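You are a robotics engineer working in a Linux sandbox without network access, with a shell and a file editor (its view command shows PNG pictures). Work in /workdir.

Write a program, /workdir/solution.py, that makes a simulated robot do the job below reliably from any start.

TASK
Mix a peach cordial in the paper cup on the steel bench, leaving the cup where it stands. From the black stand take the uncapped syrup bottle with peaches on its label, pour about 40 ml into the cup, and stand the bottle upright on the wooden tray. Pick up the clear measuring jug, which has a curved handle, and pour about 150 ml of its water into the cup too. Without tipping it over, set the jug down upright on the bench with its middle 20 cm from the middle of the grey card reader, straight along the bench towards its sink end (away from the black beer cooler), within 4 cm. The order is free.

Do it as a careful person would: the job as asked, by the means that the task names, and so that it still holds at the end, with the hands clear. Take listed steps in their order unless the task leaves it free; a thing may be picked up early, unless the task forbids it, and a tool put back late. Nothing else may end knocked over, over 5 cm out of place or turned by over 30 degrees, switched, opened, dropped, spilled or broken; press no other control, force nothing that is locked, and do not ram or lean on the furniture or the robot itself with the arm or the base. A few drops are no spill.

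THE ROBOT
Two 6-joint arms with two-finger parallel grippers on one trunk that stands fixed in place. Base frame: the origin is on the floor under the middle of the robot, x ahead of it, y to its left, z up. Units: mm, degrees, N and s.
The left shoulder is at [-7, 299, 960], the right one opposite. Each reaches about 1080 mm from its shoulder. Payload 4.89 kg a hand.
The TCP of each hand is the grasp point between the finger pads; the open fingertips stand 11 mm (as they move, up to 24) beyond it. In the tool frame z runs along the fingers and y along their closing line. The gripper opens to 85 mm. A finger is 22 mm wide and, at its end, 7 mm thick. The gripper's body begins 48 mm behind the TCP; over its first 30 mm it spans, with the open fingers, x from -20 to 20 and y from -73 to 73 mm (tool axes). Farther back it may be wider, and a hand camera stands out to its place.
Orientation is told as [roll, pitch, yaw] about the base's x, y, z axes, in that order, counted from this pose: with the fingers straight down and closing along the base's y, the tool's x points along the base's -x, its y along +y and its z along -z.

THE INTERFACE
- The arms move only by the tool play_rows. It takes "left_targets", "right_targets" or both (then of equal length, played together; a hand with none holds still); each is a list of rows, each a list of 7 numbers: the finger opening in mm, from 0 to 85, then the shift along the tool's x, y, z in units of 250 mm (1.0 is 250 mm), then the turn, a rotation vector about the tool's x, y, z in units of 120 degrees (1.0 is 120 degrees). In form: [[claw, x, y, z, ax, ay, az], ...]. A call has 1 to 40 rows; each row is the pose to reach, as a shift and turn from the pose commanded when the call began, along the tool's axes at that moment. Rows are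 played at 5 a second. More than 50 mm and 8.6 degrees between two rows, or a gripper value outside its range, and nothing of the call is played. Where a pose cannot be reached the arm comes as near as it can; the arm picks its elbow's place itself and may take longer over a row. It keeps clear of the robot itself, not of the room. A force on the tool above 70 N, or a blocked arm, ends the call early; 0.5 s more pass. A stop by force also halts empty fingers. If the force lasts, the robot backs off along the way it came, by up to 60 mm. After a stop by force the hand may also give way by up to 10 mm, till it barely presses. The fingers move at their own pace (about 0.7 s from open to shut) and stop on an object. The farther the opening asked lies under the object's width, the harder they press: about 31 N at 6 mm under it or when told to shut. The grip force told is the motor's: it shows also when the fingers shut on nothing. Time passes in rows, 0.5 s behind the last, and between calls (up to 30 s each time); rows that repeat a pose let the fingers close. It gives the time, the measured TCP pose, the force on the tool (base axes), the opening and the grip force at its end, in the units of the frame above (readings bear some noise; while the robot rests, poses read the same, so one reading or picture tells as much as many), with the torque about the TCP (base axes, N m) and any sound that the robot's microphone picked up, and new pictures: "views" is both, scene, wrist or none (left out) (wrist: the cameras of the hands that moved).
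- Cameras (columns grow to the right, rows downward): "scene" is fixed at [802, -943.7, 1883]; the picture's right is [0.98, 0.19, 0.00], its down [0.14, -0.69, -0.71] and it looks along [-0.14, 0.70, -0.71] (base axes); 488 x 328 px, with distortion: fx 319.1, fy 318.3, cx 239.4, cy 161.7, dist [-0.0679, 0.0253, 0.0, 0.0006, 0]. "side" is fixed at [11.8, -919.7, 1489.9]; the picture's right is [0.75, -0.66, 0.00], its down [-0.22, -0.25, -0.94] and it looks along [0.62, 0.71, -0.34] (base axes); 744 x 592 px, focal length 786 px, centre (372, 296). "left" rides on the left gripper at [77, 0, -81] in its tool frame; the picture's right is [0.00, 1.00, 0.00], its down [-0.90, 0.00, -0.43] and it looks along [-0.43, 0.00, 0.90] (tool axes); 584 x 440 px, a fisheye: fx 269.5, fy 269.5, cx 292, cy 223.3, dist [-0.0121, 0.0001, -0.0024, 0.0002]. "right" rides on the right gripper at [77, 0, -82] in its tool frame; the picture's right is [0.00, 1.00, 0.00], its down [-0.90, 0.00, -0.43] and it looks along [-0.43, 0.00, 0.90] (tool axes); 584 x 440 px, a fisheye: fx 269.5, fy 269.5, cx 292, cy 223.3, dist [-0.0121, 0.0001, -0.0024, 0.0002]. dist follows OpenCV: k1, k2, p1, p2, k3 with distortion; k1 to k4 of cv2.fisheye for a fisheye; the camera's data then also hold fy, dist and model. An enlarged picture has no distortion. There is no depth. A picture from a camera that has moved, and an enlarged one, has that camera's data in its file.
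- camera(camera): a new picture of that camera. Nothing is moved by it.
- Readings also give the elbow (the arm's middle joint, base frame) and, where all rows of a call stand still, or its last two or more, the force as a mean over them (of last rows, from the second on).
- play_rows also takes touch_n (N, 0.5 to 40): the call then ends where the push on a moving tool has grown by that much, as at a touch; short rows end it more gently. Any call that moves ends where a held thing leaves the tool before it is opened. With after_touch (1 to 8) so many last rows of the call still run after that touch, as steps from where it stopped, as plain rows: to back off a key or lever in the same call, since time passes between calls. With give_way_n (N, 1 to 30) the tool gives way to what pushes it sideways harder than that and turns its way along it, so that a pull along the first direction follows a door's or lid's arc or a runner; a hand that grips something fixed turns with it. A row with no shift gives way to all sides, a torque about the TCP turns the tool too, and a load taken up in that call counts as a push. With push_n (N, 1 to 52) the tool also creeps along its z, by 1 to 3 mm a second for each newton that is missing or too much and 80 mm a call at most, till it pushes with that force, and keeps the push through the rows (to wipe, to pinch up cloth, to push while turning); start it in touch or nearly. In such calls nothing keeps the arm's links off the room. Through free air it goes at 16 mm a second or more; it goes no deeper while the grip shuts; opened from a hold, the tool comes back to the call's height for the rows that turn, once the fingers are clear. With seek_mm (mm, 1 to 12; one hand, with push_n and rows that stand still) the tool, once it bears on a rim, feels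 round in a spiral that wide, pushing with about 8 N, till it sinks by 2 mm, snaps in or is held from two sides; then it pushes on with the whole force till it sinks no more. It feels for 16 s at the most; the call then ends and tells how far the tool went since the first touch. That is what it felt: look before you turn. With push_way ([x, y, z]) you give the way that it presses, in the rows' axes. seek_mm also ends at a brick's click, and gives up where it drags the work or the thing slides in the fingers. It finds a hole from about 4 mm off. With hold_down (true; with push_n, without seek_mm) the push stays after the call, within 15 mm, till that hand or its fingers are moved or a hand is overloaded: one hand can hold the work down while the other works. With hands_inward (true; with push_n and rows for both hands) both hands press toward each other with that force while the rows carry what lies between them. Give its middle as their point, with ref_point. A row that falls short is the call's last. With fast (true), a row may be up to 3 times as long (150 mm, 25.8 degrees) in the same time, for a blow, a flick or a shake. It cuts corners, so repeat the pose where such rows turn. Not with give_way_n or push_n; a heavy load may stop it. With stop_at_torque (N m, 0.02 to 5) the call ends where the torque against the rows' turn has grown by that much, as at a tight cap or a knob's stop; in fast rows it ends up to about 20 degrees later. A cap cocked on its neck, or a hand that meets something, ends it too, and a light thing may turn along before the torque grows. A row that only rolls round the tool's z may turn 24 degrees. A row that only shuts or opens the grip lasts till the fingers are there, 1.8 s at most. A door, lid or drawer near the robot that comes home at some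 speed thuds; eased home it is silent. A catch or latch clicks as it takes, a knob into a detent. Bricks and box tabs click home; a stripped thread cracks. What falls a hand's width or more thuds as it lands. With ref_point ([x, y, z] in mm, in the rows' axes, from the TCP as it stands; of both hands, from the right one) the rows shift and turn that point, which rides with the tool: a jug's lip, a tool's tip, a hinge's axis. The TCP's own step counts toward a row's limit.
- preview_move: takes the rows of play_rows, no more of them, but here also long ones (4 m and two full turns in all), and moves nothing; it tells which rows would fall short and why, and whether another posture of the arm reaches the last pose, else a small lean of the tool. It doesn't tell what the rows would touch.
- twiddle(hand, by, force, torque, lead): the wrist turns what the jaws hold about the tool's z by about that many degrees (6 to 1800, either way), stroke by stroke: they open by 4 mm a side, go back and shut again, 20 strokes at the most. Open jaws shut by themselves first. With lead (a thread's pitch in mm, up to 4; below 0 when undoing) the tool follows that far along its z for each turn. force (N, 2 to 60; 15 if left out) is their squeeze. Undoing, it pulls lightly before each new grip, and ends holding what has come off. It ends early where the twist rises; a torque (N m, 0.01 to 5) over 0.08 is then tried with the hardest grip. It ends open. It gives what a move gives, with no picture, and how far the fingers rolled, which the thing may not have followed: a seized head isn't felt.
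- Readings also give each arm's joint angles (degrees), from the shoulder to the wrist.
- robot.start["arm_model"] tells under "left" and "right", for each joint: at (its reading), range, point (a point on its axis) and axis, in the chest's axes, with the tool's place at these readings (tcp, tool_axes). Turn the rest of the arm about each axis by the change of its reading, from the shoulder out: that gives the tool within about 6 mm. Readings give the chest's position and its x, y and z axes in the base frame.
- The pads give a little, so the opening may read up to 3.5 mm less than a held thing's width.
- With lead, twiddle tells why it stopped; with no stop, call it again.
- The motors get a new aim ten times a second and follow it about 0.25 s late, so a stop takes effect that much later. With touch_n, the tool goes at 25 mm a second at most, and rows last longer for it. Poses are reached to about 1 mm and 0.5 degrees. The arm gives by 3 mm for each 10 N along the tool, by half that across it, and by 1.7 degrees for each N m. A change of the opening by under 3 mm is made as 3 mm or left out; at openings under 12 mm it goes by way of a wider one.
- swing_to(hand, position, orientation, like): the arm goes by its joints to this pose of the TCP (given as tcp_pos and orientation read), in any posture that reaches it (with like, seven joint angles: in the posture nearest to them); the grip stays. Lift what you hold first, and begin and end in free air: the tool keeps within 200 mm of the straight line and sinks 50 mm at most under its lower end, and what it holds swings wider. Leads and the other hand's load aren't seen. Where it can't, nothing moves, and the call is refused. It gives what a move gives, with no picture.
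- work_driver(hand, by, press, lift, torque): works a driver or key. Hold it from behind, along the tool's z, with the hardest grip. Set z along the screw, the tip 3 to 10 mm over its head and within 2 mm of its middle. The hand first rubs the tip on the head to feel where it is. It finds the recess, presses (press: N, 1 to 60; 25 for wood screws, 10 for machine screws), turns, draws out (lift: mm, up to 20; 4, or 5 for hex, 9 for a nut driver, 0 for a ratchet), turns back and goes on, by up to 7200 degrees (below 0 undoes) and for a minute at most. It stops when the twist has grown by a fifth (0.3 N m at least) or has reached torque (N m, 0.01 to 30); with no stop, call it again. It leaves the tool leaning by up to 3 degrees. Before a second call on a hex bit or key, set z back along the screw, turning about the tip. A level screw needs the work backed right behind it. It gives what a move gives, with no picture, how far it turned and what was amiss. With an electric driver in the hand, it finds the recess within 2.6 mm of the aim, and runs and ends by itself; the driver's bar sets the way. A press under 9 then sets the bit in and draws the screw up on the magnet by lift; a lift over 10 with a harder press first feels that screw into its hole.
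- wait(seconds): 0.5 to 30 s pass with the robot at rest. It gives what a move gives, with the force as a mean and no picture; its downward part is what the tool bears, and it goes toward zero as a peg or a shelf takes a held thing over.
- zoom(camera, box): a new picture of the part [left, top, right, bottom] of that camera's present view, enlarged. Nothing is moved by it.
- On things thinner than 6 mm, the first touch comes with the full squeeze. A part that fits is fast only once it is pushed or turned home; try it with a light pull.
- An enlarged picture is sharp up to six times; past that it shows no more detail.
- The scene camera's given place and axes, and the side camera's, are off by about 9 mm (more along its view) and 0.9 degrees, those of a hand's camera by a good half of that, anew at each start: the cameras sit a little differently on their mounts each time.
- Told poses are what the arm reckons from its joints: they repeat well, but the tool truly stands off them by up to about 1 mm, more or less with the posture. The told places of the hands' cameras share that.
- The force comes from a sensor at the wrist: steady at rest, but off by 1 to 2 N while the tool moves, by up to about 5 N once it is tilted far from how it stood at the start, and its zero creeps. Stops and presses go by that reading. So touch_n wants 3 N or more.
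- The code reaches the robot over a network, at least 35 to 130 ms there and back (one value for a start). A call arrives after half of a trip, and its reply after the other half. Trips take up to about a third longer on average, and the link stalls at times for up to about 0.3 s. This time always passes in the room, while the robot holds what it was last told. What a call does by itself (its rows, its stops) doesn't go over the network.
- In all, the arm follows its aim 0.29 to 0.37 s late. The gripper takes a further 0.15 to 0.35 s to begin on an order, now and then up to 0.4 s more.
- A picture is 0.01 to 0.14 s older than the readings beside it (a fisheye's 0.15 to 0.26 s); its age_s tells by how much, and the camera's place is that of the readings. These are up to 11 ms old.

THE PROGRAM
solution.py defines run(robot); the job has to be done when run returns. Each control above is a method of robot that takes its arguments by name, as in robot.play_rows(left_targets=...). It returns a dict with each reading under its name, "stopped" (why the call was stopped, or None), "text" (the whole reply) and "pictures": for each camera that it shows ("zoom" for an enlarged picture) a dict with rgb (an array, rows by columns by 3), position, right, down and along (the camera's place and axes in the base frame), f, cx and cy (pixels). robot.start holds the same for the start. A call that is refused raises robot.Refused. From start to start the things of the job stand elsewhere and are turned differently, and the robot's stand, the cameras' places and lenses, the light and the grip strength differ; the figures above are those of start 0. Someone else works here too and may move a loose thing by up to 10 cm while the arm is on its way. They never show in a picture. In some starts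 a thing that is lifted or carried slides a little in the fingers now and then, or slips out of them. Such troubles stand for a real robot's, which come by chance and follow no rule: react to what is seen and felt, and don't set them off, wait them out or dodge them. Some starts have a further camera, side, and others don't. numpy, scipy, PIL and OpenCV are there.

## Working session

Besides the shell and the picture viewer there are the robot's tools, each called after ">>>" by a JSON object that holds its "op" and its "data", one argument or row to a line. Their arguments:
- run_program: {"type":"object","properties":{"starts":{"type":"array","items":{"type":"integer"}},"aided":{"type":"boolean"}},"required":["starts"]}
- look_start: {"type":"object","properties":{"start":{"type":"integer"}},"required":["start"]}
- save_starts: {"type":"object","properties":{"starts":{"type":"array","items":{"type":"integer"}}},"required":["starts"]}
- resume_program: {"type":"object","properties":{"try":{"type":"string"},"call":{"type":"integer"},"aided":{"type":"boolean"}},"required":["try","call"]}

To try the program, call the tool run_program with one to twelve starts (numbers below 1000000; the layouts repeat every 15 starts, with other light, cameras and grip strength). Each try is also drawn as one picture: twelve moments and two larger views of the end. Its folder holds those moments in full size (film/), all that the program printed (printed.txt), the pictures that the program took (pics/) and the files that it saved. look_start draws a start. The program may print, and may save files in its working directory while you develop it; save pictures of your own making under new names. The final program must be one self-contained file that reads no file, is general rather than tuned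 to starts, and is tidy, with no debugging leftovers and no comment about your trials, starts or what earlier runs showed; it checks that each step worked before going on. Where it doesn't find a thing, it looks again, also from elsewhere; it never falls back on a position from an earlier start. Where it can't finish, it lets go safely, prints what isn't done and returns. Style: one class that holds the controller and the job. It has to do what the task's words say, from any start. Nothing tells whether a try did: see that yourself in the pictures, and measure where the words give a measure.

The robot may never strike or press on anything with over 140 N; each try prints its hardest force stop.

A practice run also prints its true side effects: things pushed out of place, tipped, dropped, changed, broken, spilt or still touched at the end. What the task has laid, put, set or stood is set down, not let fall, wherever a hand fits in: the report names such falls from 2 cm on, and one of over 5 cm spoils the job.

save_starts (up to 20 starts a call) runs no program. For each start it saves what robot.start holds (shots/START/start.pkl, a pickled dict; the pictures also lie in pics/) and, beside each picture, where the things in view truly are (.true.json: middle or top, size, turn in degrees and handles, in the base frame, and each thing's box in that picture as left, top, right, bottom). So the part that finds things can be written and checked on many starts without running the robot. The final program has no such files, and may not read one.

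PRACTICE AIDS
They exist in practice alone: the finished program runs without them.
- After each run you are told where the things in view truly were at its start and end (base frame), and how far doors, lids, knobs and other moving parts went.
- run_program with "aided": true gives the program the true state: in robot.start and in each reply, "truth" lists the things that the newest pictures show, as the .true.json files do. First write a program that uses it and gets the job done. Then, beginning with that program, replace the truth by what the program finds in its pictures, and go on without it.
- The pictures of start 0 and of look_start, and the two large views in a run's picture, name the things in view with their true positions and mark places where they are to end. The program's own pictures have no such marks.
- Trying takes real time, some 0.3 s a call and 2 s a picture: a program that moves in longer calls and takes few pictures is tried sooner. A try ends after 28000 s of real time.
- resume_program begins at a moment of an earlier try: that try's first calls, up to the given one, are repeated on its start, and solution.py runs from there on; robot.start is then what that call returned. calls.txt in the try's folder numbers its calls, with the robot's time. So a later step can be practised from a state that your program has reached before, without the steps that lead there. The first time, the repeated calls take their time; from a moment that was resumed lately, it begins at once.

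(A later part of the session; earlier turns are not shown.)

```bash
cd /workdir && ls && wc -l src/*.py && cat mk.sh && cat src/a_geom.py
```

```text
__pycache__
_dev.py
dev.py
ed.py
fake.py
geo.py
kin.py
lib0.py
mk.sh
mont.py
pics
pics.py
runs
shots
solution.py
src
start0
t1.py
t2.py
t3.py
t4.py
t5.py
t6.py
truth.py
v
   449 src/a_geom.py
   282 src/b_find.py
   165 src/b_view.py
   251 src/c_motion.py
   138 src/d_look.py
    76 src/d_plan.py
   389 src/e_job.py
    35 src/x_dump.py
    50 src/x_exp.py
    79 src/x_exp2.py
    29 src/x_prev.py
    20 src/x_survey.py
    60 src/z_debug.py
  2023 total
cd /workdir; cat src/a_geom.py src/b_view.py src/b_find.py src/c_motion.py src/d_look.py src/e_job.py $(for x in "$@"; do echo src/$x.py; done) > solution.py; python -m py_compile solution.py && wc -l solution.py
"""Mixes a peach cordial: syrup from the bottle and water from the jug go into the paper cup.

The right hand pours while the left hand's camera reads the level in the cup. Every move is
checked beforehand against a model of the room and of the things found on the bench.
Units are mm, ml, degrees and N; a pose is (position, axes) in the base frame.
"""
import functools
import itertools
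import math
import warnings
from types import SimpleNamespace

import cv2
import numpy as np
from scipy import ndimage
from scipy.optimize import least_squares, minimize
from scipy.sparse.csgraph import dijkstra
from scipy.spatial.distance import cdist
from scipy.spatial.transform import Rotation

UP = np.array([0.0, 0.0, 1.0])
FINGERS_DOWN = np.diag([-1.0, 1.0, -1.0])
OTHER = {"left": "right", "right": "left"}

# The arms: link lengths, joint ranges and the hand camera's mount.
SHOULDER = np.array([60.0, -420.0, 960.0])
UPPER_ARM, FOREARM, WRIST_SIDE, WRIST_STEP, TOOL_LENGTH = 425.0, 392.0, 134.0, 100.0, 242.0
JOINT_RANGE = np.array([[-167, 167], [-92, 109], [12, 160], [-62, 269], [-167, 167], [-171, 171.0]])
MIRROR = {"left": np.array([1.0, -1.0, 1.0]), "right": np.ones(3)}
CAMERA_PLACE = np.array([77.0, 0.0, -81.5])
CAMERA_AXES = np.array([[0.0, -0.9025, -0.4308], [1.0, 0.0, 0.0], [0.0, -0.4308, 0.9025]])

# The furniture as boxes (x0, x1, y0, y1, z0, z1), from the bench's front corner at the cooler end.
BENCH_TOP = 900.0
FURNITURE = {
    "bench": (0, 720, -1500, 0, 0, 900),
    "stand": (235, 760, 95, 580, 0, 900),
    "wall": (710, 920, -1520, 880, 0, 2500),
    "stop cock": (660, 740, -175, -105, 900, 1090),
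    "shelf": (482, 740, -1520, -337, 1392, 1425),
    "glasses": (530, 740, -1520, -350, 1425, 1620),
    "bracket": (520, 740, -475, -440, 1335, 1400),
    "bracket foot": (600, 740, -475, -440, 1225, 1400),
    "cooler": (248, 740, 208, 580, 900, 1850),
    "cooler handle": (380, 505, 180, 210, 1130, 1220),
    "bottles": (318, 680, 102, 185, 900, 1230),
    "beer glass": (248, 308, 131, 191, 900, 1060),
    "taps": (105, 250, 260, 500, 1150, 1490),
    "drip tray": (80, 250, 220, 500, 900, 1075),
    "keg": (-180, 235, -5, 580, 0, 900),
    "counter": (-880, 740, 580, 1180, 0, 1500),
    "plate": (35, 245, -1015, -805, 900, 925),
    "sponge": (350, 740, -1520, -920, 900, 955),
    "spray": (595, 740, -1040, -915, 900, 1180),
    "grill": (400, 740, -1520, -1140, 900, 1120),
    "bottle cap": (560, 615, -115, -62, 900, 930),
}
NEAREST_ROOM = (np.array([250.0, 140.0, 0.0]), np.eye(3))
TRUNK = [(-130, 180, -510, 510, 0, 805), (-135, -50, -45, 65, 0, 1900)]

# The things, each in its own frame: z up from its foot, the jug's x towards its handle.
CUP_HEIGHT, CUP_RADIUS, CUP_ROLL = 112.0, 44.7, 1.6
CUP_FLOOR, CUP_FLOOR_BORE, CUP_TOP_BORE = 2.5, 29.1, 42.0
WALL_HEIGHTS = np.arange(-6, 102, 0.25)
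JUG_HEIGHT, JUG_RADIUS, JUG_RIM, JUG_SPOUT, JUG_HANDLE, JUG_MIDDLE = 145.0, 59.5, 58.5, 71.0, 94.5, 7.0
BOTTLE_HEIGHT, BOTTLE_RADIUS, NECK_RADIUS, STRIPE_HEIGHT = 316.0, 38.0, 14.5, 288.0
READER_HALF, TRAY_HALF, TRAY_FLOOR = (88.0, 41.0), (174.0, 129.0), 9.0

SYRUP_ML, WATER_ML, JUG_FROM_READER = 40.0, 150.0, 200.0
LIFT = 30.0


def unit(v):
    v = np.asarray(v, float)
    return v / np.linalg.norm(v, axis=-1, keepdims=True)


def turn(axis, degrees):
    return Rotation.from_rotvec(unit(axis) * math.radians(degrees)).as_matrix()


def heading(degrees):
    return np.array([math.cos(math.radians(degrees)), math.sin(math.radians(degrees)), 0.0])


def bearing(v):
    return math.degrees(math.atan2(v[1], v[0]))


def wrap(degrees):
    return (degrees + 180.0) % 360.0 - 180.0


def axes_along(z, x):
    """Axes with the given z and an x as near as can be to the given one."""
    z = unit(z)
    x = unit(x - z * np.dot(x, z))
    return np.column_stack([x, np.cross(z, x), z])


def angle_between(a, b):
    return math.degrees(Rotation.from_matrix(a.T @ b).magnitude())


def compose(a, b):
    return a[0] + a[1] @ b[0], a[1] @ b[1]


def invert(a):
    return -a[1].T @ a[0], a[1].T


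def shifted(pose, by):
    return pose[0] + by, pose[1]


def line(a, b, mm=20.0, degrees=6.0):
    """Evenly spaced poses after a, up to and including b."""
    spin = Rotation.from_matrix(a[1].T @ b[1]).as_rotvec()
    n = math.ceil(max(1, np.linalg.norm(b[0] - a[0]) / mm, math.degrees(np.linalg.norm(spin)) / degrees))
    parts = np.arange(1, n + 1) / n
    turns = Rotation.from_rotvec(np.outer(parts, spin)).as_matrix()
    return [(a[0] + (b[0] - a[0]) * s, a[1] @ r) for s, r in zip(parts, turns)]


def lines(poses, mm=20.0):
    """Evenly spaced poses from each of the poses to the next."""
    return [pose for a, b in zip(poses, poses[1:]) for pose in line(a, b, mm)]


def camera_pose(eye, target, roll):
    """The tool pose that has its camera at eye, and the target in view well clear of the fingers."""
    along = unit(target - eye)
    down = turn(along, roll) @ axes_along(along, UP + [0.01, 0, 0])[:, 0]
    axes = np.column_stack([np.cross(down, along), down, along]) @ turn([-1, 0, 0], 6) @ CAMERA_AXES.T
    return eye - axes @ CAMERA_PLACE, axes


def rowdot(a, b):
    return np.sum(a * b, axis=-1)


def forward(hand, joints):
    """TCP positions, tool axes and the arm's corner points for an array of joint angles."""
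    q = np.radians(np.atleast_2d(joints))[:, :, None]
    zero = np.zeros_like(q[:, 0])
    ahead = np.hstack([np.cos(q[:, 0]), np.sin(q[:, 0]), zero])
    side = np.cross(UP, ahead)
    pitch = q[:, 1] + q[:, 2] - q[:, 3]
    step = ahead * np.cos(pitch) - UP * np.sin(pitch)
    z = side * np.cos(q[:, 4]) - np.cross(step, side) * np.sin(q[:, 4])
    x = -step * np.cos(q[:, 5]) - np.cross(z, step) * np.sin(q[:, 5])
    elbow = SHOULDER + UPPER_ARM * (ahead * np.sin(q[:, 1]) + UP * np.cos(q[:, 1]))
    wrist = elbow + FOREARM * (ahead * np.sin(q[:, 1] + q[:, 2]) + UP * np.cos(q[:, 1] + q[:, 2]))
    beside = WRIST_SIDE * side
    centre = wrist + beside + WRIST_STEP * step
    m = MIRROR[hand]
    corners = np.stack([SHOULDER + beside, elbow + beside, elbow, wrist, wrist + beside, centre], 1) * m
    x, z = x * m, z * m
    return corners[:, -1] + TOOL_LENGTH * z, np.stack([x, np.cross(z, x), z], 2), corners


def inverse(hand, poses, wrist):
    """Joint angles for each pose, NaN where it is out of reach; wrist is the fifth joint's sign."""
    m = MIRROR[hand]
    axes = np.array([pose[1] for pose in poses])
    x, z = axes[:, :, 0] * m, axes[:, :, 2] * m
    centre = np.array([pose[0] for pose in poses]) * m - TOOL_LENGTH * z - SHOULDER
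    out = np.hypot(centre[:, 0], centre[:, 1])
    q1 = np.arctan2(centre[:, 1], centre[:, 0]) - np.arcsin(WRIST_SIDE / np.maximum(out, 200))
    ahead = np.column_stack([np.cos(q1), np.sin(q1), 0 * q1])
    side = np.cross(UP, ahead)
    q5 = wrist * np.arccos(np.clip(rowdot(z, side), -1, 1))
    pitch = np.arctan2(-wrist * rowdot(z, ahead), -wrist * z[:, 2])
    step = ahead * np.cos(pitch)[:, None] - np.outer(np.sin(pitch), UP)
    q6 = np.arctan2(-rowdot(x, np.cross(z, step)), -rowdot(x, step))
    far = rowdot(centre - WRIST_STEP * step, ahead)
    high = centre[:, 2] - WRIST_STEP * step[:, 2]
    bend = np.clip((far ** 2 + high ** 2 - UPPER_ARM ** 2 - FOREARM ** 2) / (2 * UPPER_ARM * FOREARM), -1, 1)
    q3 = np.arccos(bend)
    q2 = np.arctan2(far, high) - np.arctan2(FOREARM * np.sin(q3), UPPER_ARM + FOREARM * bend)
    q = np.degrees(np.column_stack([q1, q2, q3, q2 + q3 - pitch, q5, q6]))
    q[:, 3] = (q[:, 3] + 76) % 360 - 76
    within = ((q >= JOINT_RANGE[:, 0]) & (q <= JOINT_RANGE[:, 1])).all(axis=1)
    q[~within | (out < 200)] = np.nan
    return q


def inverse_path(hand, poses, wrist):
    """Like inverse, but also NaN where a joint would have to jump between two poses."""
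    q = inverse(hand, poses, wrist)
    q[1:][np.abs(np.diff(q, axis=0)).max(axis=1) > 25] = np.nan
    return q


def joint_line(hand, a, b):
    """Joint angles after a, up to and including b, close enough together to be rows."""
    tcp, axes, _ = forward(hand, np.linspace(a, b, 13))
    spins = Rotation.from_matrix(axes[:-1].transpose(0, 2, 1) @ axes[1:]).magnitude()
    pace = max(np.linalg.norm(np.diff(tcp, axis=0), axis=1).max() / 40, math.degrees(spins.max()) / 7.5)
    return np.linspace(a, b, math.ceil(max(12 * pace, np.abs(b - a).max() / 9, 1)) + 1)[1:]


def cheapest_chain(costs, strides, leg):
    """The joined legs of a cheap way from node 0 to node 1, or None; leg(a, b) is None where it is barred.

    Steps within the nodes' strides are tried first, as they are seldom barred; then corners are cut.
    """
    leg = functools.cache(leg)
    weights = costs * (1 + (costs / (strides[:, None] + strides)) ** 2)
    for _ in range(120):
        spent, before = dijkstra(weights, indices=0, return_predecessors=True)
        if spent[1] == math.inf:
            return None
        chain = [1]
        while chain[0]:
            chain.insert(0, before[chain[0]])
        barred = [(a, b) for a, b in zip(chain, chain[1:]) if leg(a, b) is None]
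        if not barred:
            break
        for a, b in barred:
            weights[a, b] = weights[b, a] = math.inf
    else:
        return None
    path = []
    while len(chain) > 1:
        spent = np.cumsum([0, *costs[chain[:-1], chain[1:]]])
        skip = next(i for i in range(len(chain) - 1, 0, -1)
                    if costs[chain[0], chain[i]] <= spent[i] and leg(chain[0], chain[i]))
        path, chain = path + leg(chain[0], chain[skip]), chain[skip:]
    return path


def finger_spheres(opening):
    half = opening / 2
    finger = [(half + 3, 12, 12), (half + 9, -8, 14), (half + 19, -28, 16), (half * 0.6 + 38, -48, 16),
              (half * 0.25 + 50, -70, 17)]
    return np.array([(0, side * y, z, r) for side in (-1, 1) for y, z, r in finger], float)


HAND_SPHERES = np.array([(0, 0, -72, 27), (0, 0, -110, 42), (0, 0, -150, 42), (0, 0, -195, 45), (0, 0, -242, 52),
                         (0, 0, -265, 45), (-43, 0, -105, 23), (82, 0, -97, 22), (55, 0, -110, 14)], float)
# Spheres along the links: first corner, second corner, part of the way, radius.
LINK_SPHERES = np.array([(0, 1, s, 60) for s in np.linspace(0.18, 1.05, 7)] + [(1, 2, s, 64) for s in (0.5, 1.05)]
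                        + [(2, 3, s, 47) for s in np.linspace(0.15, 1, 8)]
                        + [(3, 4, s, 48) for s in (-0.12, 0.35, 0.7, 1.0)]
                        + [(4, 5, s, 48) for s in (-0.2, 0.5)])


def arm_spheres(hand, joints, in_tool):
    """Centres (poses by spheres by 3) and radii of spheres that cover the arm and those in its tool."""
    tcp, axes, corners = forward(hand, joints)
    a, b = corners[:, LINK_SPHERES[:, 0].astype(int)], corners[:, LINK_SPHERES[:, 1].astype(int)]
    in_tool = np.vstack([HAND_SPHERES, in_tool])
    held = tcp[:, None] + in_tool[:, :3] @ axes.transpose(0, 2, 1)
    return np.hstack([a + (b - a) * LINK_SPHERES[:, 2:3], held]), np.r_[LINK_SPHERES[:, 3], in_tool[:, 3]]


def gaps_between(a, a_radii, b, b_radii):
    """For each pose, the least gap between two sets of spheres."""
    squares = rowdot(a, a)[:, :, None] + rowdot(b, b)[:, None] - 2 * a @ b.transpose(0, 2, 1)
    return (np.sqrt(np.maximum(squares, 0)) - a_radii[:, None] - b_radii).min(axis=(1, 2))


def own_gaps(centres, radii):
    """For each pose of an arm's spheres, the leeway of its hand, camera and fingers from its own links."""
    hand, fingers = len(LINK_SPHERES), len(LINK_SPHERES) + len(HAND_SPHERES)

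    def gaps(part, links):
        return gaps_between(centres[:, part], radii[part], centres[:, :links], radii[:links])

    return np.min([gaps(slice(hand, fingers), 13) + 15, 2 * gaps(slice(fingers - 3, fingers), hand - 3) + 25,
                   2 * gaps(slice(fingers, None), hand - 3) - 45], axis=0)


def box_distance(points, boxes):
    """How far each point is from the nearest box (x0, x1, y0, y1, z0, z1); below 0 inside one."""
    boxes = np.asarray(boxes, float)
    gap = np.maximum(boxes[:, ::2] - points[..., None, :], points[..., None, :] - boxes[:, 1::2])
    outside = np.sqrt(np.sum(np.maximum(gap, 0) ** 2, axis=-1))
    return (outside + np.minimum(gap.max(axis=-1), 0)).min(axis=-1)


def post_distance(points, place, radius, top):
    """How far each point is from an upright cylinder."""
    aside = np.hypot(points[..., 0] - place[0], points[..., 1] - place[1]) - radius
    above = points[..., 2] - top
    return np.hypot(np.maximum(aside, 0), np.maximum(above, 0)) + np.minimum(np.maximum(aside, above), 0)


def ring(count, radius, z, size):
    return [(*(radius * heading(360 * i / count))[:2], z, size) for i in range(count)]


LOAD_SPHERES = {
    "bottle": np.array(ring(6, 26, 13, 14) + [(0, 0, z, 40) for z in range(45, 200, 30)]
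                       + [(0, 0, 228, 27), (0, 0, 260, 16), (0, 0, 285, 15), (0, 0, 305, 14)], float),
    "jug": np.array(ring(8, 38, 14, 15) + ring(10, 52, 137, 9) + [(0, 0, 54, 54), (0, 0, 92, 56), (-67, 0, 140, 6)]
                    + [(94, 0, z, 13) for z in (45, 70, 95, 125)], float),
}


def load_spheres(grip):
    """Spheres in the tool's frame that cover the thing in a grip, if there is one."""
    if grip is None:
        return np.zeros((0, 4))
    (place, axes), spheres = grip.in_tool, LOAD_SPHERES[grip.thing]
    return np.column_stack([place + spheres[:, :3] @ axes.T, spheres[:, 3]])


def thing_distance(name, pose, points):
    """How far each point is from a thing that stands at pose."""
    p = (points - pose[0]) @ pose[1]
    if name == "cup":
        return post_distance(p, (0, 0), CUP_RADIUS + 1, CUP_HEIGHT)
    if name == "bottle":
        return np.minimum(post_distance(p, (0, 0), BOTTLE_RADIUS + 1, 225), post_distance(p, (0, 0), 18, BOTTLE_HEIGHT))
    if name == "jug":
        parts = [((0, 0), JUG_RADIUS + 1), ((-60, 0), 14), ((70, 0), 14), ((90, 0), 14)]
        return np.min([post_distance(p, at, radius, JUG_HEIGHT) for at, radius in parts], axis=0)
    if name == "reader":
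        x, y = READER_HALF
        return box_distance(p, [(-x, x, -y, y, -50, 54)])
    x, y = TRAY_HALF
    return box_distance(p, [(-x, x, -y, 12 - y, -50, 52), (-x, x, y - 12, y, -50, 52),
                            (-x, 12 - x, -y, y, -50, 80), (x - 12, x, -y, y, -50, 80)])


def other_bottles(place):
    """Boxes for the bottles in the row on the stand, but for one that stands at the place in the room."""
    first, last, front, back, foot, top = FURNITURE["bottles"]
    parts = {"nearer": (first, place[0] - 47), "farther": (place[0] + 47, last)}
    boxes = {}
    for side, (x0, x1) in parts.items():
        if x1 - x0 > BOTTLE_RADIUS:
            boxes[side + " bottles"] = (x0, x1, front, back, foot, top - 85)
            boxes[side + " necks"] = (x0 + 19, x1 - 19, front + 19, back - 19, foot, top)
    return boxes


def standing(place, yaw=0.0, lift=0.0):
    """The pose of a thing that stands on the bench, or that much above it."""
    return np.array([place[0], place[1], BENCH_TOP + lift]), turn(UP, yaw)


# ---- Grips and poses

def looking_down(x, y, z, yaw=0, lean=0):
    return np.array([x, y, z], float), turn(UP, yaw) @ turn([0, -1, 0], lean) @ FINGERS_DOWN


def make_grip(thing, hand, wrist, opening, widths, place, axes, stations):
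    """A way to hold a thing: the tool at place and axes in the thing's frame.

    The fingers come in at the opening, by way of the stations (back, up), and shut to within the widths.
    """
    return SimpleNamespace(thing=thing, hand=hand, wrist=wrist, opening=opening, widths=widths, stations=stations,
                           in_tool=invert((np.array(place, float), axes)), kind=(thing, wrist, *axes[:, 2]), aims=None)


def aimed(grip, poses):
    """The grip, with the joint angles at which it would have its thing at each of the poses as its aims."""
    return SimpleNamespace(**{**vars(grip), "aims": joints_for(grip, poses)})


def joint_way(joints, aims):
    """The distance to the nearest of the aims that no joint would have to go the long way round for."""
    changes = np.abs(np.array(aims) - joints)
    return np.where(changes.max(axis=1) < 170, np.linalg.norm(changes, axis=1), math.inf).min()


def joints_for(grip, poses):
    return inverse(grip.hand, [tool_for(grip, pose) for pose in poses], grip.wrist)


def neck_grip(lean):
    """From above at a slant, with the camera underneath."""
    axes = axes_along(turn([0, 1, 0], lean) @ heading(0), -UP)
    return make_grip("bottle", "left", 1, 65, (24, 38), (0, 0, 285), axes, [(130, 110), (65, 30)])


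def body_grip():
    axes = axes_along(turn([0, 1, 0], 8) @ heading(0), UP)
    return make_grip("bottle", "right", -1, 85, (66, 80), (-3, 0, 140), axes, [(135, 110), (66, 55)])


def handle_grip(side, wrist):
    """From the side, with one finger between the handle's bar and the jug."""
    axes = axes_along(turn(UP, 90 * side) @ turn([0, 1, 0], 30) @ heading(0), UP)
    place = [JUG_HANDLE + 1.5, 0, 80] - 7 * axes[:, 2]
    return make_grip("jug", "right", wrist, 24, (5, 17), place, axes, [(85, 90), (60, 0)])


def tool_for(grip, pose):
    """The tool's pose when the thing in its grip is at pose."""
    return compose(pose, invert(grip.in_tool))


def way_in(grip, tool):
    """The tool's poses at the grip's stations and, last, at the thing."""
    ahead = unit(tool[1][:, 2] * [1, 1, 0])
    return [shifted(tool, up * UP - back * ahead) for back, up in grip.stations] + [tool]


@functools.cache
def parked_body(hand):
    centres, radii = arm_spheres(hand, inverse(hand, [PARKING[hand]], 1), finger_spheres(85))
    return centres[0], radii


def pour_pose(name, cup, way, spin, tilt):
    """The pose of a vessel that is tilted towards the heading way, with its lip over the cup."""
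    axes = turn(heading(way + 90), tilt) @ turn(UP, way + spin)
    if name == "jug":
        lip, foot, short, gap = np.array([-JUG_SPOUT, 0, JUG_HEIGHT]), 52.0, 6.0, 30.0
    else:
        lip, foot, short, gap = turn(UP, -spin) @ [NECK_RADIUS - 2, 0, BOTTLE_HEIGHT], BOTTLE_RADIUS, 12.0, 24.0
    a = math.radians(tilt)
    under = lip[2] * math.cos(a) + (foot - math.hypot(*lip[:2])) * math.sin(a)
    height = max(CUP_HEIGHT + gap, under + LIFT + min(tilt, 15))
    back = short + (2.2 * max(0.0, 40 - tilt) if name == "bottle" else 0.75 * max(0.0, 55 - tilt))
    return cup[0] + height * UP - back * heading(way) - axes @ lip, axes


PARKING = {"left": looking_down(300, 250, 1330), "right": looking_down(300, -250, 1330)}
SURVEY = {"left": [(380, 200, 1330, 0, 0), (440, 90, 1300, 60, 0), (450, 120, 1330, -55, 0), (470, 20, 1340, 5, 25)],
          "right": [(380, -300, 1330, 0, 0), (450, -200, 1300, 55, 0), (450, -420, 1300, -50, 0),
                    (470, -330, 1340, -5, 25)]}
NECK_GRIPS = [neck_grip(30), neck_grip(42), neck_grip(20)]
BODY_GRIP = body_grip()
HANDLE_GRIPS = [handle_grip(side, wrist) for wrist in (1, -1) for side in (1, -1)]

# How to look at a thing: the height of its mark, the mm to show around that, the slants to look from,
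# and the least scores that count as a sighting from afar and from near by.
SIGHTS = {
    "cup": SimpleNamespace(height=65, size=85, slants=(30, 48), far=0.35, near=0.35),
    "jug": SimpleNamespace(height=140, size=100, slants=(12, 40), far=0.04, near=0.45),
    "bottle": SimpleNamespace(height=STRIPE_HEIGHT, size=35, slants=(48, 65), far=0.25, near=0.55),
    "reader": SimpleNamespace(height=30, size=115, slants=(8, 40), far=0.5, near=0.55),
    "tray": SimpleNamespace(height=30, size=330, slants=(10, 55), far=0.5, near=0.4),
}

# How to pour: the tilt that is still dry (for no weight, and less per N), the greatest tilt, the greatest step,
# the ml still to come for each degree of a step, the least flow in ml a second, the ml that may be missing
# in the end, and the contrast of the drink's edge.
POURING = {
    "bottle": SimpleNamespace(dry=(100.0, 1.6), most=112.0, step=0.7, ml_per_degree=55.0, trickle=2.0, slack=3.5, edge=0.5),
    "jug": SimpleNamespace(dry=(77.0, 4.7), most=85.0, step=1.0, ml_per_degree=60.0, trickle=7.0, slack=8.0, edge=0.15),
}
```

```bash
cd /workdir && cat src/b_view.py src/b_find.py
```

```text
# ---- Pictures

def make_lens(picture):
    axes = np.column_stack([picture["right"], picture["down"], picture["along"]]).astype(float)
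    return SimpleNamespace(pose=(np.array(picture["position"], float), axes),
                           focal=np.array([picture["f"], picture.get("fy", picture["f"])], float),
                           centre=np.array([picture["cx"], picture["cy"]], float) - 0.5,
                           size=np.array(picture["rgb"].shape[1::-1]),
                           fisheye=picture["dist"] if picture.get("model") == "fisheye" else None)


def make_view(hand, picture, centres, radii):
    """A picture of a hand's camera with its geometry, and a mask of where the given spheres leave it clear."""
    view = make_lens(picture)
    view.hand, view.rgb = hand, np.ascontiguousarray(picture["rgb"])
    columns, rows = view.size.tolist()
    rays = own_rays(view, np.stack(np.meshgrid(np.arange(0, columns, 4), np.arange(0, rows, 4)), -1) + 1.5)
    centres = (centres - view.pose[0]) @ view.pose[1]
    hidden = (rays @ centres.T > np.sqrt(np.maximum(rowdot(centres, centres) - radii ** 2, 0))).any(axis=-1)
    hidden |= rays[..., 2] < math.cos(math.radians(60))
    view.clear = cv2.resize(np.uint8(~hidden), (columns, rows), interpolation=cv2.INTER_NEAREST)
    view.clear[[0, 1, -2, -1]] = view.clear[:, [0, 1, -2, -1]] = 0
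    logs = np.log(np.float32(view.rgb) + 12)
    view.light = logs.mean(axis=2)
    view.tint = cv2.GaussianBlur(logs[..., :2] - logs[..., 1:], (0, 0), 0.7)
    return view


def nudged(pose, change):
    """The pose after a shift and a turn (a rotation vector) in its own axes."""
    return compose(pose, (change[:3], Rotation.from_rotvec(change[3:], degrees=True).as_matrix()))


def correct_view(view, error, cast):
    """Takes the error of the camera's mount and its colour cast out of a view."""
    view.pose = compose(nudged(view.mount, error), compose(invert(view.mount), view.pose))
    view.tint = view.tint - np.float32(cast)


def lens_bend(view, angle):
    return 1 + sum(k * angle ** (2 * i + 2) for i, k in enumerate(view.fisheye))


def own_rays(view, at):
    flat = (at - view.centre) / view.focal
    if view.fisheye is None:
        return unit(np.concatenate([flat, np.ones_like(flat[..., :1])], -1))
    seen = angle = np.linalg.norm(flat, axis=-1, keepdims=True) + 1e-9
    for _ in range(5):
        angle = seen / lens_bend(view, angle)
    return np.concatenate([flat / seen * np.sin(angle), np.cos(angle)], -1)


def pixels(view, points):
    own = (points - view.pose[0]) @ view.pose[1]
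    if view.fisheye is None:
        return own[..., :2] / np.maximum(own[..., 2:], 1e-3) * view.focal + view.centre
    aside = np.linalg.norm(own[..., :2], axis=-1, keepdims=True) + 1e-9
    angle = np.minimum(np.arctan2(aside, own[..., 2:]), 1.5)
    return own[..., :2] / aside * angle * lens_bend(view, angle) * view.focal + view.centre


def zoom_box(lens, target, size):
    """The part of a fisheye's picture that shows size mm around the target, if enlarging it shows more."""
    half = max(lens.focal[0] * size / np.linalg.norm(target - lens.pose[0]) + 5, 37)
    if half > 150:
        return None
    middle = np.clip(pixels(lens, target), half, lens.size - half)
    rays = own_rays(lens, middle + half * np.array([(0, 0), (-1, -1), (-1, 1), (1, -1), (1, 1)]))
    spread = np.ptp(rays[:, :2] / np.maximum(rays[:, 2:], 0.01), axis=0).max()
    return [int(edge) for edge in (*(middle - half), *(middle + half))] if spread * rays[0, 2] < 1.7 else None


def sample(view, image, points):
    """The image's values at a two-dimensional array of points; NaN where these are out of sight."""
    at = np.clip(pixels(view, points), -1e4, 1e4).astype(np.float32)
    values = cv2.remap(np.float32(image), at, None, cv2.INTER_LINEAR)
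    values[cv2.remap(view.clear, at, None, cv2.INTER_NEAREST) == 0] = np.nan
    return values


def in_parts(rate, places, size=10000):
    """The rating of each of very many places."""
    return np.concatenate([rate(part) for part in np.array_split(places, 1 + len(places) // size)])


def level_grid(box, z, step):
    """Points on the level z within the box (x0, x1, y0, y1)."""
    x, y = np.meshgrid(np.arange(box[0], box[1], step), np.arange(box[2], box[3], step), indexing="ij")
    return np.stack([x, y, np.full(x.shape, z)], -1).astype(float)


def box_around(place, reach):
    return place[0] - reach, place[0] + reach, place[1] - reach, place[1] + reach


def mean_of_seen(values, axis=0, least=0.0):
    """The mean without the NaNs, pulled towards zero where fewer than least values are there."""
    seen = np.isfinite(values).sum(axis=axis)
    return np.nansum(values, axis=axis) / np.maximum(seen, max(least, 1e-9))


def mosaic(views, images, grid):
    """What the views agree on at the points of the grid."""
    with warnings.catch_warnings():
        warnings.simplefilter("ignore")
        return np.nanmedian([sample(view, image, grid) for view, image in zip(views, images)], axis=0)


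def moved(image, by):
    """The image as read that many cells further on."""
    matrix = np.float32([[1, 0, by[1]], [0, 1, by[0]]])
    return cv2.warpAffine(image, matrix, image.shape[1::-1], flags=cv2.INTER_LINEAR | cv2.WARP_INVERSE_MAP,
                          borderValue=math.nan)


def peak(scores):
    return np.unravel_index(np.argmax(np.nan_to_num(scores, nan=-1e9)), scores.shape)


def mount_errors(views):
    """How each hand's camera sits off its told pose, from marks that several views share."""
    sift = cv2.SIFT_create(1500, contrastThreshold=0.015)
    marks = []
    for view in views:
        points, looks = sift.detectAndCompute(cv2.cvtColor(view.rgb, cv2.COLOR_RGB2GRAY),
                                              cv2.erode(view.clear, np.ones((9, 9), np.uint8)))
        marks.append((own_rays(view, np.array([point.pt for point in points]) - 0.25), looks))
    pairs = []
    for a, b in itertools.combinations(range(len(views)), 2):
        matches = cv2.BFMatcher().knnMatch(marks[a][1], marks[b][1], k=2)
        good = np.array([(m.queryIdx, m.trainIdx) for m, second in matches if m.distance < 0.75 * second.distance])
        if len(good) and np.linalg.norm(views[a].pose[0] - views[b].pose[0]) > 40:
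            pairs.append((a, b, marks[a][0][good[:, 0]], marks[b][0][good[:, 1]]))

    def misses(errors):
        """For each pair of rays, the angles by which they miss each other and the bench top."""
        poses = [nudged(view.pose, errors[:6] if view.hand == "left" else errors[6:]) for view in views]
        angles, heights = [], []
        for a, b, from_a, from_b in pairs:
            p, q, between = from_a @ poses[a][1].T, from_b @ poses[b][1].T, poses[b][0] - poses[a][0]
            across = np.cross(p, q)
            angles.append(across @ between / np.sqrt(np.sum(np.cross(between, p) ** 2 + np.cross(between, q) ** 2, 1)))
            far = rowdot(np.cross(between, q), across) / rowdot(across, across)
            heights.append((poses[a][0][2] + far * p[:, 2] - BENCH_TOP) / np.abs(far) * np.linalg.norm(across, axis=1))
        return np.degrees(np.concatenate(angles)), np.degrees(np.concatenate(heights))

    def residuals(errors):
        angles, heights = misses(errors)
        return np.r_[softened(np.r_[angles[near], heights[on_bench] / 1.5] / scale), errors / spread]

    errors, spread = np.zeros(12), np.tile([3.5, 3.5, 3.5, 0.4, 0.4, 0.4], 2)
    for scale in (0.8, 0.3, 0.15, 0.1):
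        angles, heights = misses(errors)
        near = np.abs(angles) < 4 * scale
        on_bench = near & (np.abs(heights) < 2 * scale) & (scale < 0.2)
        errors = least_squares(residuals, errors, x_scale=spread, max_nfev=25).x
    return {"left": errors[:6], "right": errors[6:]}


def softened(residuals):
    """Residuals that give wild ones little say in a least squares fit."""
    return np.sign(residuals) * np.sqrt(np.log1p(residuals ** 2))


# ---- Finding things. Each finder gives a pose and a score from 0 to 1 for how well the pictures bear it out.

def find_bench(views):
    """The room's frame, from the bench's front edge and the edge at its cooler end."""
    step = 3.0
    grid = level_grid((0, 1400, -900, 750), BENCH_TOP, step)
    light = mosaic(views, [view.light for view in views], grid).astype(np.float32)
    rises = [np.tanh((moved(light, way) - moved(light, -way)) / 0.12) for way in (np.array([1, 0]), np.array([0, -1]))]
    best = (None, -1.0)
    for yaw in np.arange(-12, 12.1, 0.5):
        matrix = cv2.getRotationMatrix2D((300, 140), -yaw, 1)
        front, end = (cv2.warpAffine(np.nan_to_num(rise), matrix, rise.shape[::-1]) for rise in rises)
        front = cv2.blur(front, (270, 1), anchor=(269, 0), borderType=cv2.BORDER_CONSTANT)
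        end = cv2.blur(end, (1, 200), anchor=(0, 0), borderType=cv2.BORDER_CONSTANT)
        scores = (front + end) / 2
        scores[:78] = scores[230:] = scores[:, :270] = 0
        row, column = peak(scores)
        if scores[row, column] > best[1]:
            at = cv2.invertAffineTransform(matrix) @ [column, row, 1]
            corner = grid[0, 0] * [1, 1, 0] + step * np.array([at[1], at[0], 0])
            best = (corner, turn(UP, yaw)), scores[row, column]
    return best


def dark_line(inside, on, outside):
    return np.minimum(inside, outside) - on


def bright_rim(inside, on, outside):
    return np.abs(inside - outside)


def find_ring(views, box, z, radius):
    """The middle of the circle on the level z along which the views best show a dark line."""
    step, pad = 2.0, math.ceil(radius / 2) + 3
    grid = level_grid(np.array(box) + np.array([-1, 1, -1, 1]) * pad * step, z, step)
    rows, columns = np.array(grid.shape[:2]) - 2 * pad
    total, count = np.zeros((rows, columns)), np.zeros((rows, columns))
    for view in views:
        blur = max(0.5, 0.8 * view.focal[0] / (view.pose[0][2] - z))
        light = sample(view, cv2.GaussianBlur(view.light, (0, 0), blur), grid)
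        for angle in range(0, 360, 10):
            cells = [np.rint(pad + (radius + out) / step * heading(angle)[:2]).astype(int) for out in (-4, 0, 4)]
            votes = np.tanh(dark_line(*(light[i:i + rows, j:j + columns] for i, j in cells)) / 0.12)
            total += np.nan_to_num(np.maximum(votes, -0.2))
            count += np.isfinite(votes)
    scores = total / np.maximum(count, 30 if len(views) < 3 else 90)
    row, column = peak(scores)
    return grid[row + pad, column + pad]


def fit_outline(views, pose, outline, spread, contrast, reaches):
    """Moves the pose, about as far as spread allows, till its outline (points, outward ways) lies on the pictures'."""
    points, ways = outline
    free = np.flatnonzero(spread)
    change = np.zeros(6)

    def residuals(values):
        change[free] = values
        place, axes = nudged(pose, change)
        misses = [rowdot(pixels(view, place + points[keep] @ axes.T) - found, normals)
                  for view, keep, found, normals in sightings]
        return np.r_[softened(np.concatenate(misses) / max(reach / 3, 0.5)), values / np.array(spread)[free]]

    for reach in reaches:
        place, axes = nudged(pose, change)
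        sightings = [trace(view, place + points @ axes.T, ways @ axes.T, axes[:, 2], contrast, reach) for view in views]
        if sum(keep.sum() for _, keep, _, _ in sightings) < 10:
            return pose, 0.0
        fit = least_squares(residuals, change[free], x_scale=np.array(spread)[free])
        residuals(fit.x)
    return nudged(pose, change), np.sum(np.abs(fit.fun[:-len(free)]) < 1.1) / len(points) / len(views)


def trace(view, points, ways, up, contrast, reach):
    """Where the view shows a line or edge near the points: which of them, the pixels (in mm) and the normals."""
    at = pixels(view, points)
    along = unit(pixels(view, points + 0.1 * np.cross(up, ways)) - at)
    normals = along[:, ::-1] * [1, -1]
    per_mm = view.focal[0] / np.linalg.norm(points - view.pose[0], axis=1, keepdims=True)
    offsets = np.arange(-reach, reach + 0.01, 0.1)
    light = np.where(view.clear, cv2.GaussianBlur(view.light, (0, 0), 0.8), np.nan).astype(np.float32)
    width = np.maximum(1.0, 2.0 / per_mm) * (2.2 if contrast is dark_line else 0.6)
    strips = [cv2.remap(light, np.float32(at[:, None] + ((offsets + side * width) * per_mm)[..., None] * normals[:, None]),
                        None, cv2.INTER_LINEAR, borderValue=math.nan) for side in (-1, 0, 1)]
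    strength = np.nan_to_num(contrast(*strips))
    keep = strength.max(axis=1) > 0.04
    found = at + offsets[strength.argmax(axis=1), None] * per_mm * normals
    return view, keep, found[keep], (normals / per_mm)[keep]


def jug_rim():
    angles = np.r_[np.arange(-40, 40, 2.5), np.arange(40, 320, 4)]
    radii = JUG_RIM + 12 * np.exp(-(angles / 17) ** 2)
    points = np.array([-radius * heading(angle) + (JUG_HEIGHT - 1) * UP for angle, radius in zip(angles, radii)])
    return points, unit(np.cross(np.roll(points, -1, 0) - np.roll(points, 1, 0), UP))


def fit_cup(view, pose, reaches):
    """Moves the cup's pose to where the view shows the far side and the flanks of its rim."""
    middle = pose[0] + (CUP_HEIGHT - CUP_ROLL) * UP
    ways = np.array([heading(bearing(middle - view.pose[0]) + angle) for angle in range(-117, 118, 3)])
    sights = unit(middle + CUP_RADIUS * ways - view.pose[0])
    outward = unit(np.cross(sights, np.cross(ways, UP)))
    outward *= np.sign(rowdot(outward, ways))[:, None]
    points = (CUP_RADIUS - CUP_ROLL) * ways + CUP_ROLL * outward + (CUP_HEIGHT - CUP_ROLL) * UP
    return fit_outline([view], standing(pose[0]), (points, ways), [5, 5, 0, 0, 0, 0], bright_rim, reaches)


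def cup_scores(view, places):
    """How much it looks as if a white cup with two brown bands stood at each of the places."""
    front = unit((view.pose[0] - places) * [1, 1, 0])
    aside = np.cross(UP, front)

    def brown(z, angles=(-65, -35, 0, 35, 65)):
        ways = np.array([heading(angle) for angle in angles]) * (30 + 13 * z / CUP_HEIGHT)
        points = places[:, None] + ways[:, :1] * front[:, None] + ways[:, 1:2] * aside[:, None] + z * UP
        return sample(view, view.tint.sum(axis=2), points)

    white = np.maximum(np.abs(brown(57)), np.abs(brown(102)))
    bands = np.tanh((np.minimum(np.minimum(brown(34), brown(81)), 0.6) - white) / 0.25).mean(axis=1)
    return bands - np.tanh(np.abs(brown(104, (120, 180, 240))) / 0.6).mean(axis=1) / 2


def find_cup(views, box):
    places = level_grid(box, BENCH_TOP, 5.0).reshape(-1, 3)
    for step in (1.5, None):
        scores = np.array([in_parts(lambda part: cup_scores(view, part), places) for view in views])
        scores = mean_of_seen(np.maximum(scores, 0), least=min(2, len(views)))
        place = places[scores.argmax()]
        places = step and level_grid(box_around(place, 8), BENCH_TOP, step).reshape(-1, 3)
    pose, score = max((fit_cup(view, standing(place), (7, 4, 2)) for view in views), key=lambda found: found[1])
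    return pose, score * (scores.max() > 0.08)


def cup_bore(z):
    return CUP_FLOOR_BORE + (CUP_TOP_BORE - CUP_FLOOR_BORE) * (z - CUP_FLOOR) / (CUP_HEIGHT - CUP_FLOOR)


def cup_volume(level):
    a, b = cup_bore(CUP_FLOOR) - 0.4, cup_bore(level) - 0.4
    return math.pi / 3000 * (level - CUP_FLOOR) * (a * a + a * b + b * b)


def far_wall(view, image, cup):
    """The image on the cup's far inner wall, by direction and by height; NaN where the near rim hides it."""
    ways = np.array([heading(bearing(cup[0] - view.pose[0]) + angle) for angle in range(-60, 61, 2)])
    points = ways[:, None] * cup_bore(WALL_HEIGHTS)[:, None] + WALL_HEIGHTS[:, None] * UP
    eye = view.pose[0] - cup[0]
    at_rim = points + (eye - points) * (CUP_HEIGHT - points[..., 2:]) / (eye[2] - points[..., 2:])
    values = sample(view, image, cup[0] + points)
    values[(np.hypot(at_rim[..., 0], at_rim[..., 1]) > CUP_TOP_BORE - 3) & (rowdot(at_rim, ways[30]) < 0)] = np.nan
    return values


def cup_level(view, cup, lowest, edge):
    """The height at which the drink meets the cup's wall, and how clear that edge is."""
    wall = far_wall(view, cv2.GaussianBlur(view.light, (0, 0), 1.0), cup)
    rise = (np.roll(wall, -5, axis=1) - np.roll(wall, 5, axis=1))[:, 5:-5]
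    heights = WALL_HEIGHTS[5:-5]
    shown = ndimage.gaussian_filter1d(mean_of_seen(np.tanh(rise / edge), least=15), 3) * (heights > lowest)
    near = np.abs(heights - heights[shown.argmax()]) < 3
    edges = np.nan_to_num(rise[:, near])
    edges = edges[edges.max(axis=1) > 0.5 * np.percentile(edges.max(axis=1), 75)]
    if not len(edges):
        return CUP_FLOOR, 0.0
    levels = np.sort(heights[near][edges.argmax(axis=1)])
    return levels[len(levels) // 4:len(levels) - len(levels) // 4].mean(), shown.max()


def fit_jug(views, pose):
    return fit_outline(views, pose, jug_rim(), [5, 5, 0, 0, 0, 4], dark_line, (5, 3, 2))


def find_jug(views, box):
    middle = find_ring(views, box, BENCH_TOP + JUG_HEIGHT - 1, JUG_RIM)
    points, ways = jug_rim()
    spout = np.hypot(points[:, 0], points[:, 1]) > JUG_RIM + 3
    yaws = np.arange(0, 360, 2)
    strips = [np.array([(points + out * ways)[spout] @ turn(UP, yaw).T for yaw in yaws]) + standing(middle)[0]
              for out in (-3.5, 0, 3.5)]
    votes = [np.tanh(dark_line(*(sample(view, view.light, strip) for strip in strips)) / 0.12) for view in views]
    shown = ndimage.uniform_filter1d(mean_of_seen(np.hstack(votes), 1, spout.sum()), 3, mode="wrap")
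    pose, score = fit_jug(views, standing(middle, yaws[shown.argmax()]))
    return pose, score * (1.0 if shown.max() > 0.06 else 0.4)


def find_reader(views, box):
    """The card reader, by its red and green keys and its dark display."""
    step = 2.0
    grid = level_grid(np.array(box) + [-130, 130, -130, 130], BENCH_TOP + 26, step)
    tint = mosaic(views, [view.tint for view in views], grid).astype(np.float32)
    red, green = (np.tanh(cv2.GaussianBlur(sign * tint[..., 0], (3, 3), 2) / size) for sign, size in ((1, 0.5), (-1, 0.2)))
    light = mosaic(views, [view.light for view in views], grid + 14 * UP).astype(np.float32)
    frame = [((x, side * 27), (x, side * 36)) for x in (-14, 3, 19) for side in (-1, 1)]
    frame += [((19, y), (30, y)) for y in (-20, 0, 20)]
    best = (None, 0.0)
    for yaw in range(0, 360, 2):
        def at(image, x, y):
            return moved(image, turn(UP, yaw) @ [x, y, 0] / step)
        keys = np.nan_to_num([at(red, -74, 16), at(green, -74, -16)])
        if keys.min(axis=0).max() > 0.2:
            display = np.mean([np.tanh((at(light, *outside) - at(light, *inside)) / 0.6) for inside, outside in frame], 0)
            scores = np.nan_to_num(keys.sum(axis=0) + display) / 3 * (keys.min(axis=0) > 0.2)
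            best = max(best, (standing(grid[peak(scores)], yaw), scores.max()), key=lambda found: found[1])
    return best


def find_tray(views, box):
    """The tray, as the box whose outline covers the wood colour in all views."""
    wood = [np.float32((view.tint[..., 0] > 0.1) & (view.tint[..., 1] > 0.3)) for view in views]
    grid = level_grid(np.array(box) + [-200, 200, -200, 200], BENCH_TOP + 30, 4.0)
    found = np.uint8(mean_of_seen(np.array([sample(view, image, grid) for view, image in zip(views, wood)])) > 0.65)
    found = cv2.morphologyEx(cv2.morphologyEx(found, cv2.MORPH_CLOSE, np.ones((5, 5))), cv2.MORPH_OPEN, np.ones((15, 15)))
    _, labels, stats, _ = cv2.connectedComponentsWithStats(found)
    if len(stats) < 2:
        return None, 0.0
    middle = grid[labels == 1 + stats[1:, cv2.CC_STAT_AREA].argmax()].mean(axis=0)
    x, y = TRAY_HALF
    corners = np.array([(a * x, b * y, z) for a in np.linspace(-1, 1, 5) for b in (-1, 1) for z in (0, 50)]
                       + [(a * x, b * y / 2, 75) for a in (-1, 1) for b in (-1, 1)])
    weights = [np.where(view.clear, 2 * image - 1, 0) for view, image in zip(views, wood)]

    def cover(values):
        place, axes = standing(values[:2], values[2])
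        total = area = 0
        for view, weight in zip(views, weights):
            hull = cv2.convexHull(np.int32(np.clip(pixels(view, place + corners @ axes.T), -3e3, 3e3) * 8))
            inside = cv2.fillConvexPoly(np.zeros_like(view.clear), hull, 1, shift=3) * view.clear
            total, area = total + weight[inside > 0].sum(), area + np.count_nonzero(inside)
        return total, total / max(area, 1)

    start = np.array(max(([*middle[:2], yaw] for yaw in range(0, 180, 15)), key=lambda values: cover(values)[0]))
    fit = minimize(lambda values: -cover(values)[0], start, method="Nelder-Mead",
                   options={"initial_simplex": start + np.vstack([np.zeros(3), np.diag([-30, 30, 8])]),
                            "xatol": 1, "fatol": 1e9})
    return standing(fit.x[:2], fit.x[2]), cover(fit.x)[1]


def find_peaches(views, box):
    """The bottle whose label has a spot with the colour of peaches."""
    grid = level_grid(box, BENCH_TOP + 68, 3.0)
    colours = [sample(view, np.clip(((view.tint - [0.32, 0.08]) / [0.15, 0.12]).min(axis=2), 0, 1), grid) for view in views]
    scores = cv2.GaussianBlur(mean_of_seen(np.array(colours), least=min(2, len(views))), (0, 0), 3)
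    spot = grid[peak(scores)]
    away = unit((spot - np.mean([view.pose[0] for view in views], axis=0)) * [1, 1, 0])
    return standing(spot + BOTTLE_RADIUS * away), scores.max()


def neck_scores(view, places, axis):
    """How much it looks as if a bottle along the axis had its neck's gold stripe around each of the places."""
    front = view.pose[0] - places
    front = unit(front - np.outer(front @ axis, axis))
    aside = np.cross(axis, front)
    gold = np.minimum(view.tint[..., 0] * 2, view.tint[..., 1])

    def read(image, marks):
        marks = np.array([(NECK_RADIUS * math.sqrt(max(1 - (y / NECK_RADIUS) ** 2, 0)), y, z) for y, z in marks])
        return sample(view, image, places[:, None] + marks[:, :1] * front[:, None] + marks[:, 1:2] * aside[:, None]
                      + marks[:, 2:] * axis)

    across = (-12.5, -10, -5, 0, 5, 10, 12.5)
    stripe, over, band = ([(y, z) for y in across] for z in (0, 4.5, -6.5))
    beside = read(gold, [(-16.5, 0), (16.5, 0)])
    coloured = np.tanh((read(gold, stripe) - (read(gold, over) + read(gold, band)) / 2) / 0.3).mean(axis=1)
    lighter = np.tanh((read(view.light, stripe) - read(view.light, band)) / 0.5).mean(axis=1)
    ends = np.tanh((read(gold, stripe)[:, [0, -1]] - beside) / 0.3).mean(axis=1)
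    return np.nan_to_num(0.5 * coloured + 0.3 * lighter + 0.2 * ends)


def find_bottle(view, feet, axes):
    """Of the places for a bottle's foot, the one for which the view shows its neck; the middle ones are likelier."""
    middle = feet.mean(axis=0)
    farthest = rowdot(feet - middle, feet - middle).max()
    for _ in range(2):
        scores = in_parts(lambda part: neck_scores(view, part, axes[:, 2]), feet + STRIPE_HEIGHT * axes[:, 2])
        best = np.argmax(scores - 0.15 * rowdot(feet - middle, feet - middle) / farthest)
        foot = feet[best]
        feet = level_grid(box_around(foot, 5), foot[2], 0.4).reshape(-1, 3)
    return (foot, axes), scores[best]
```

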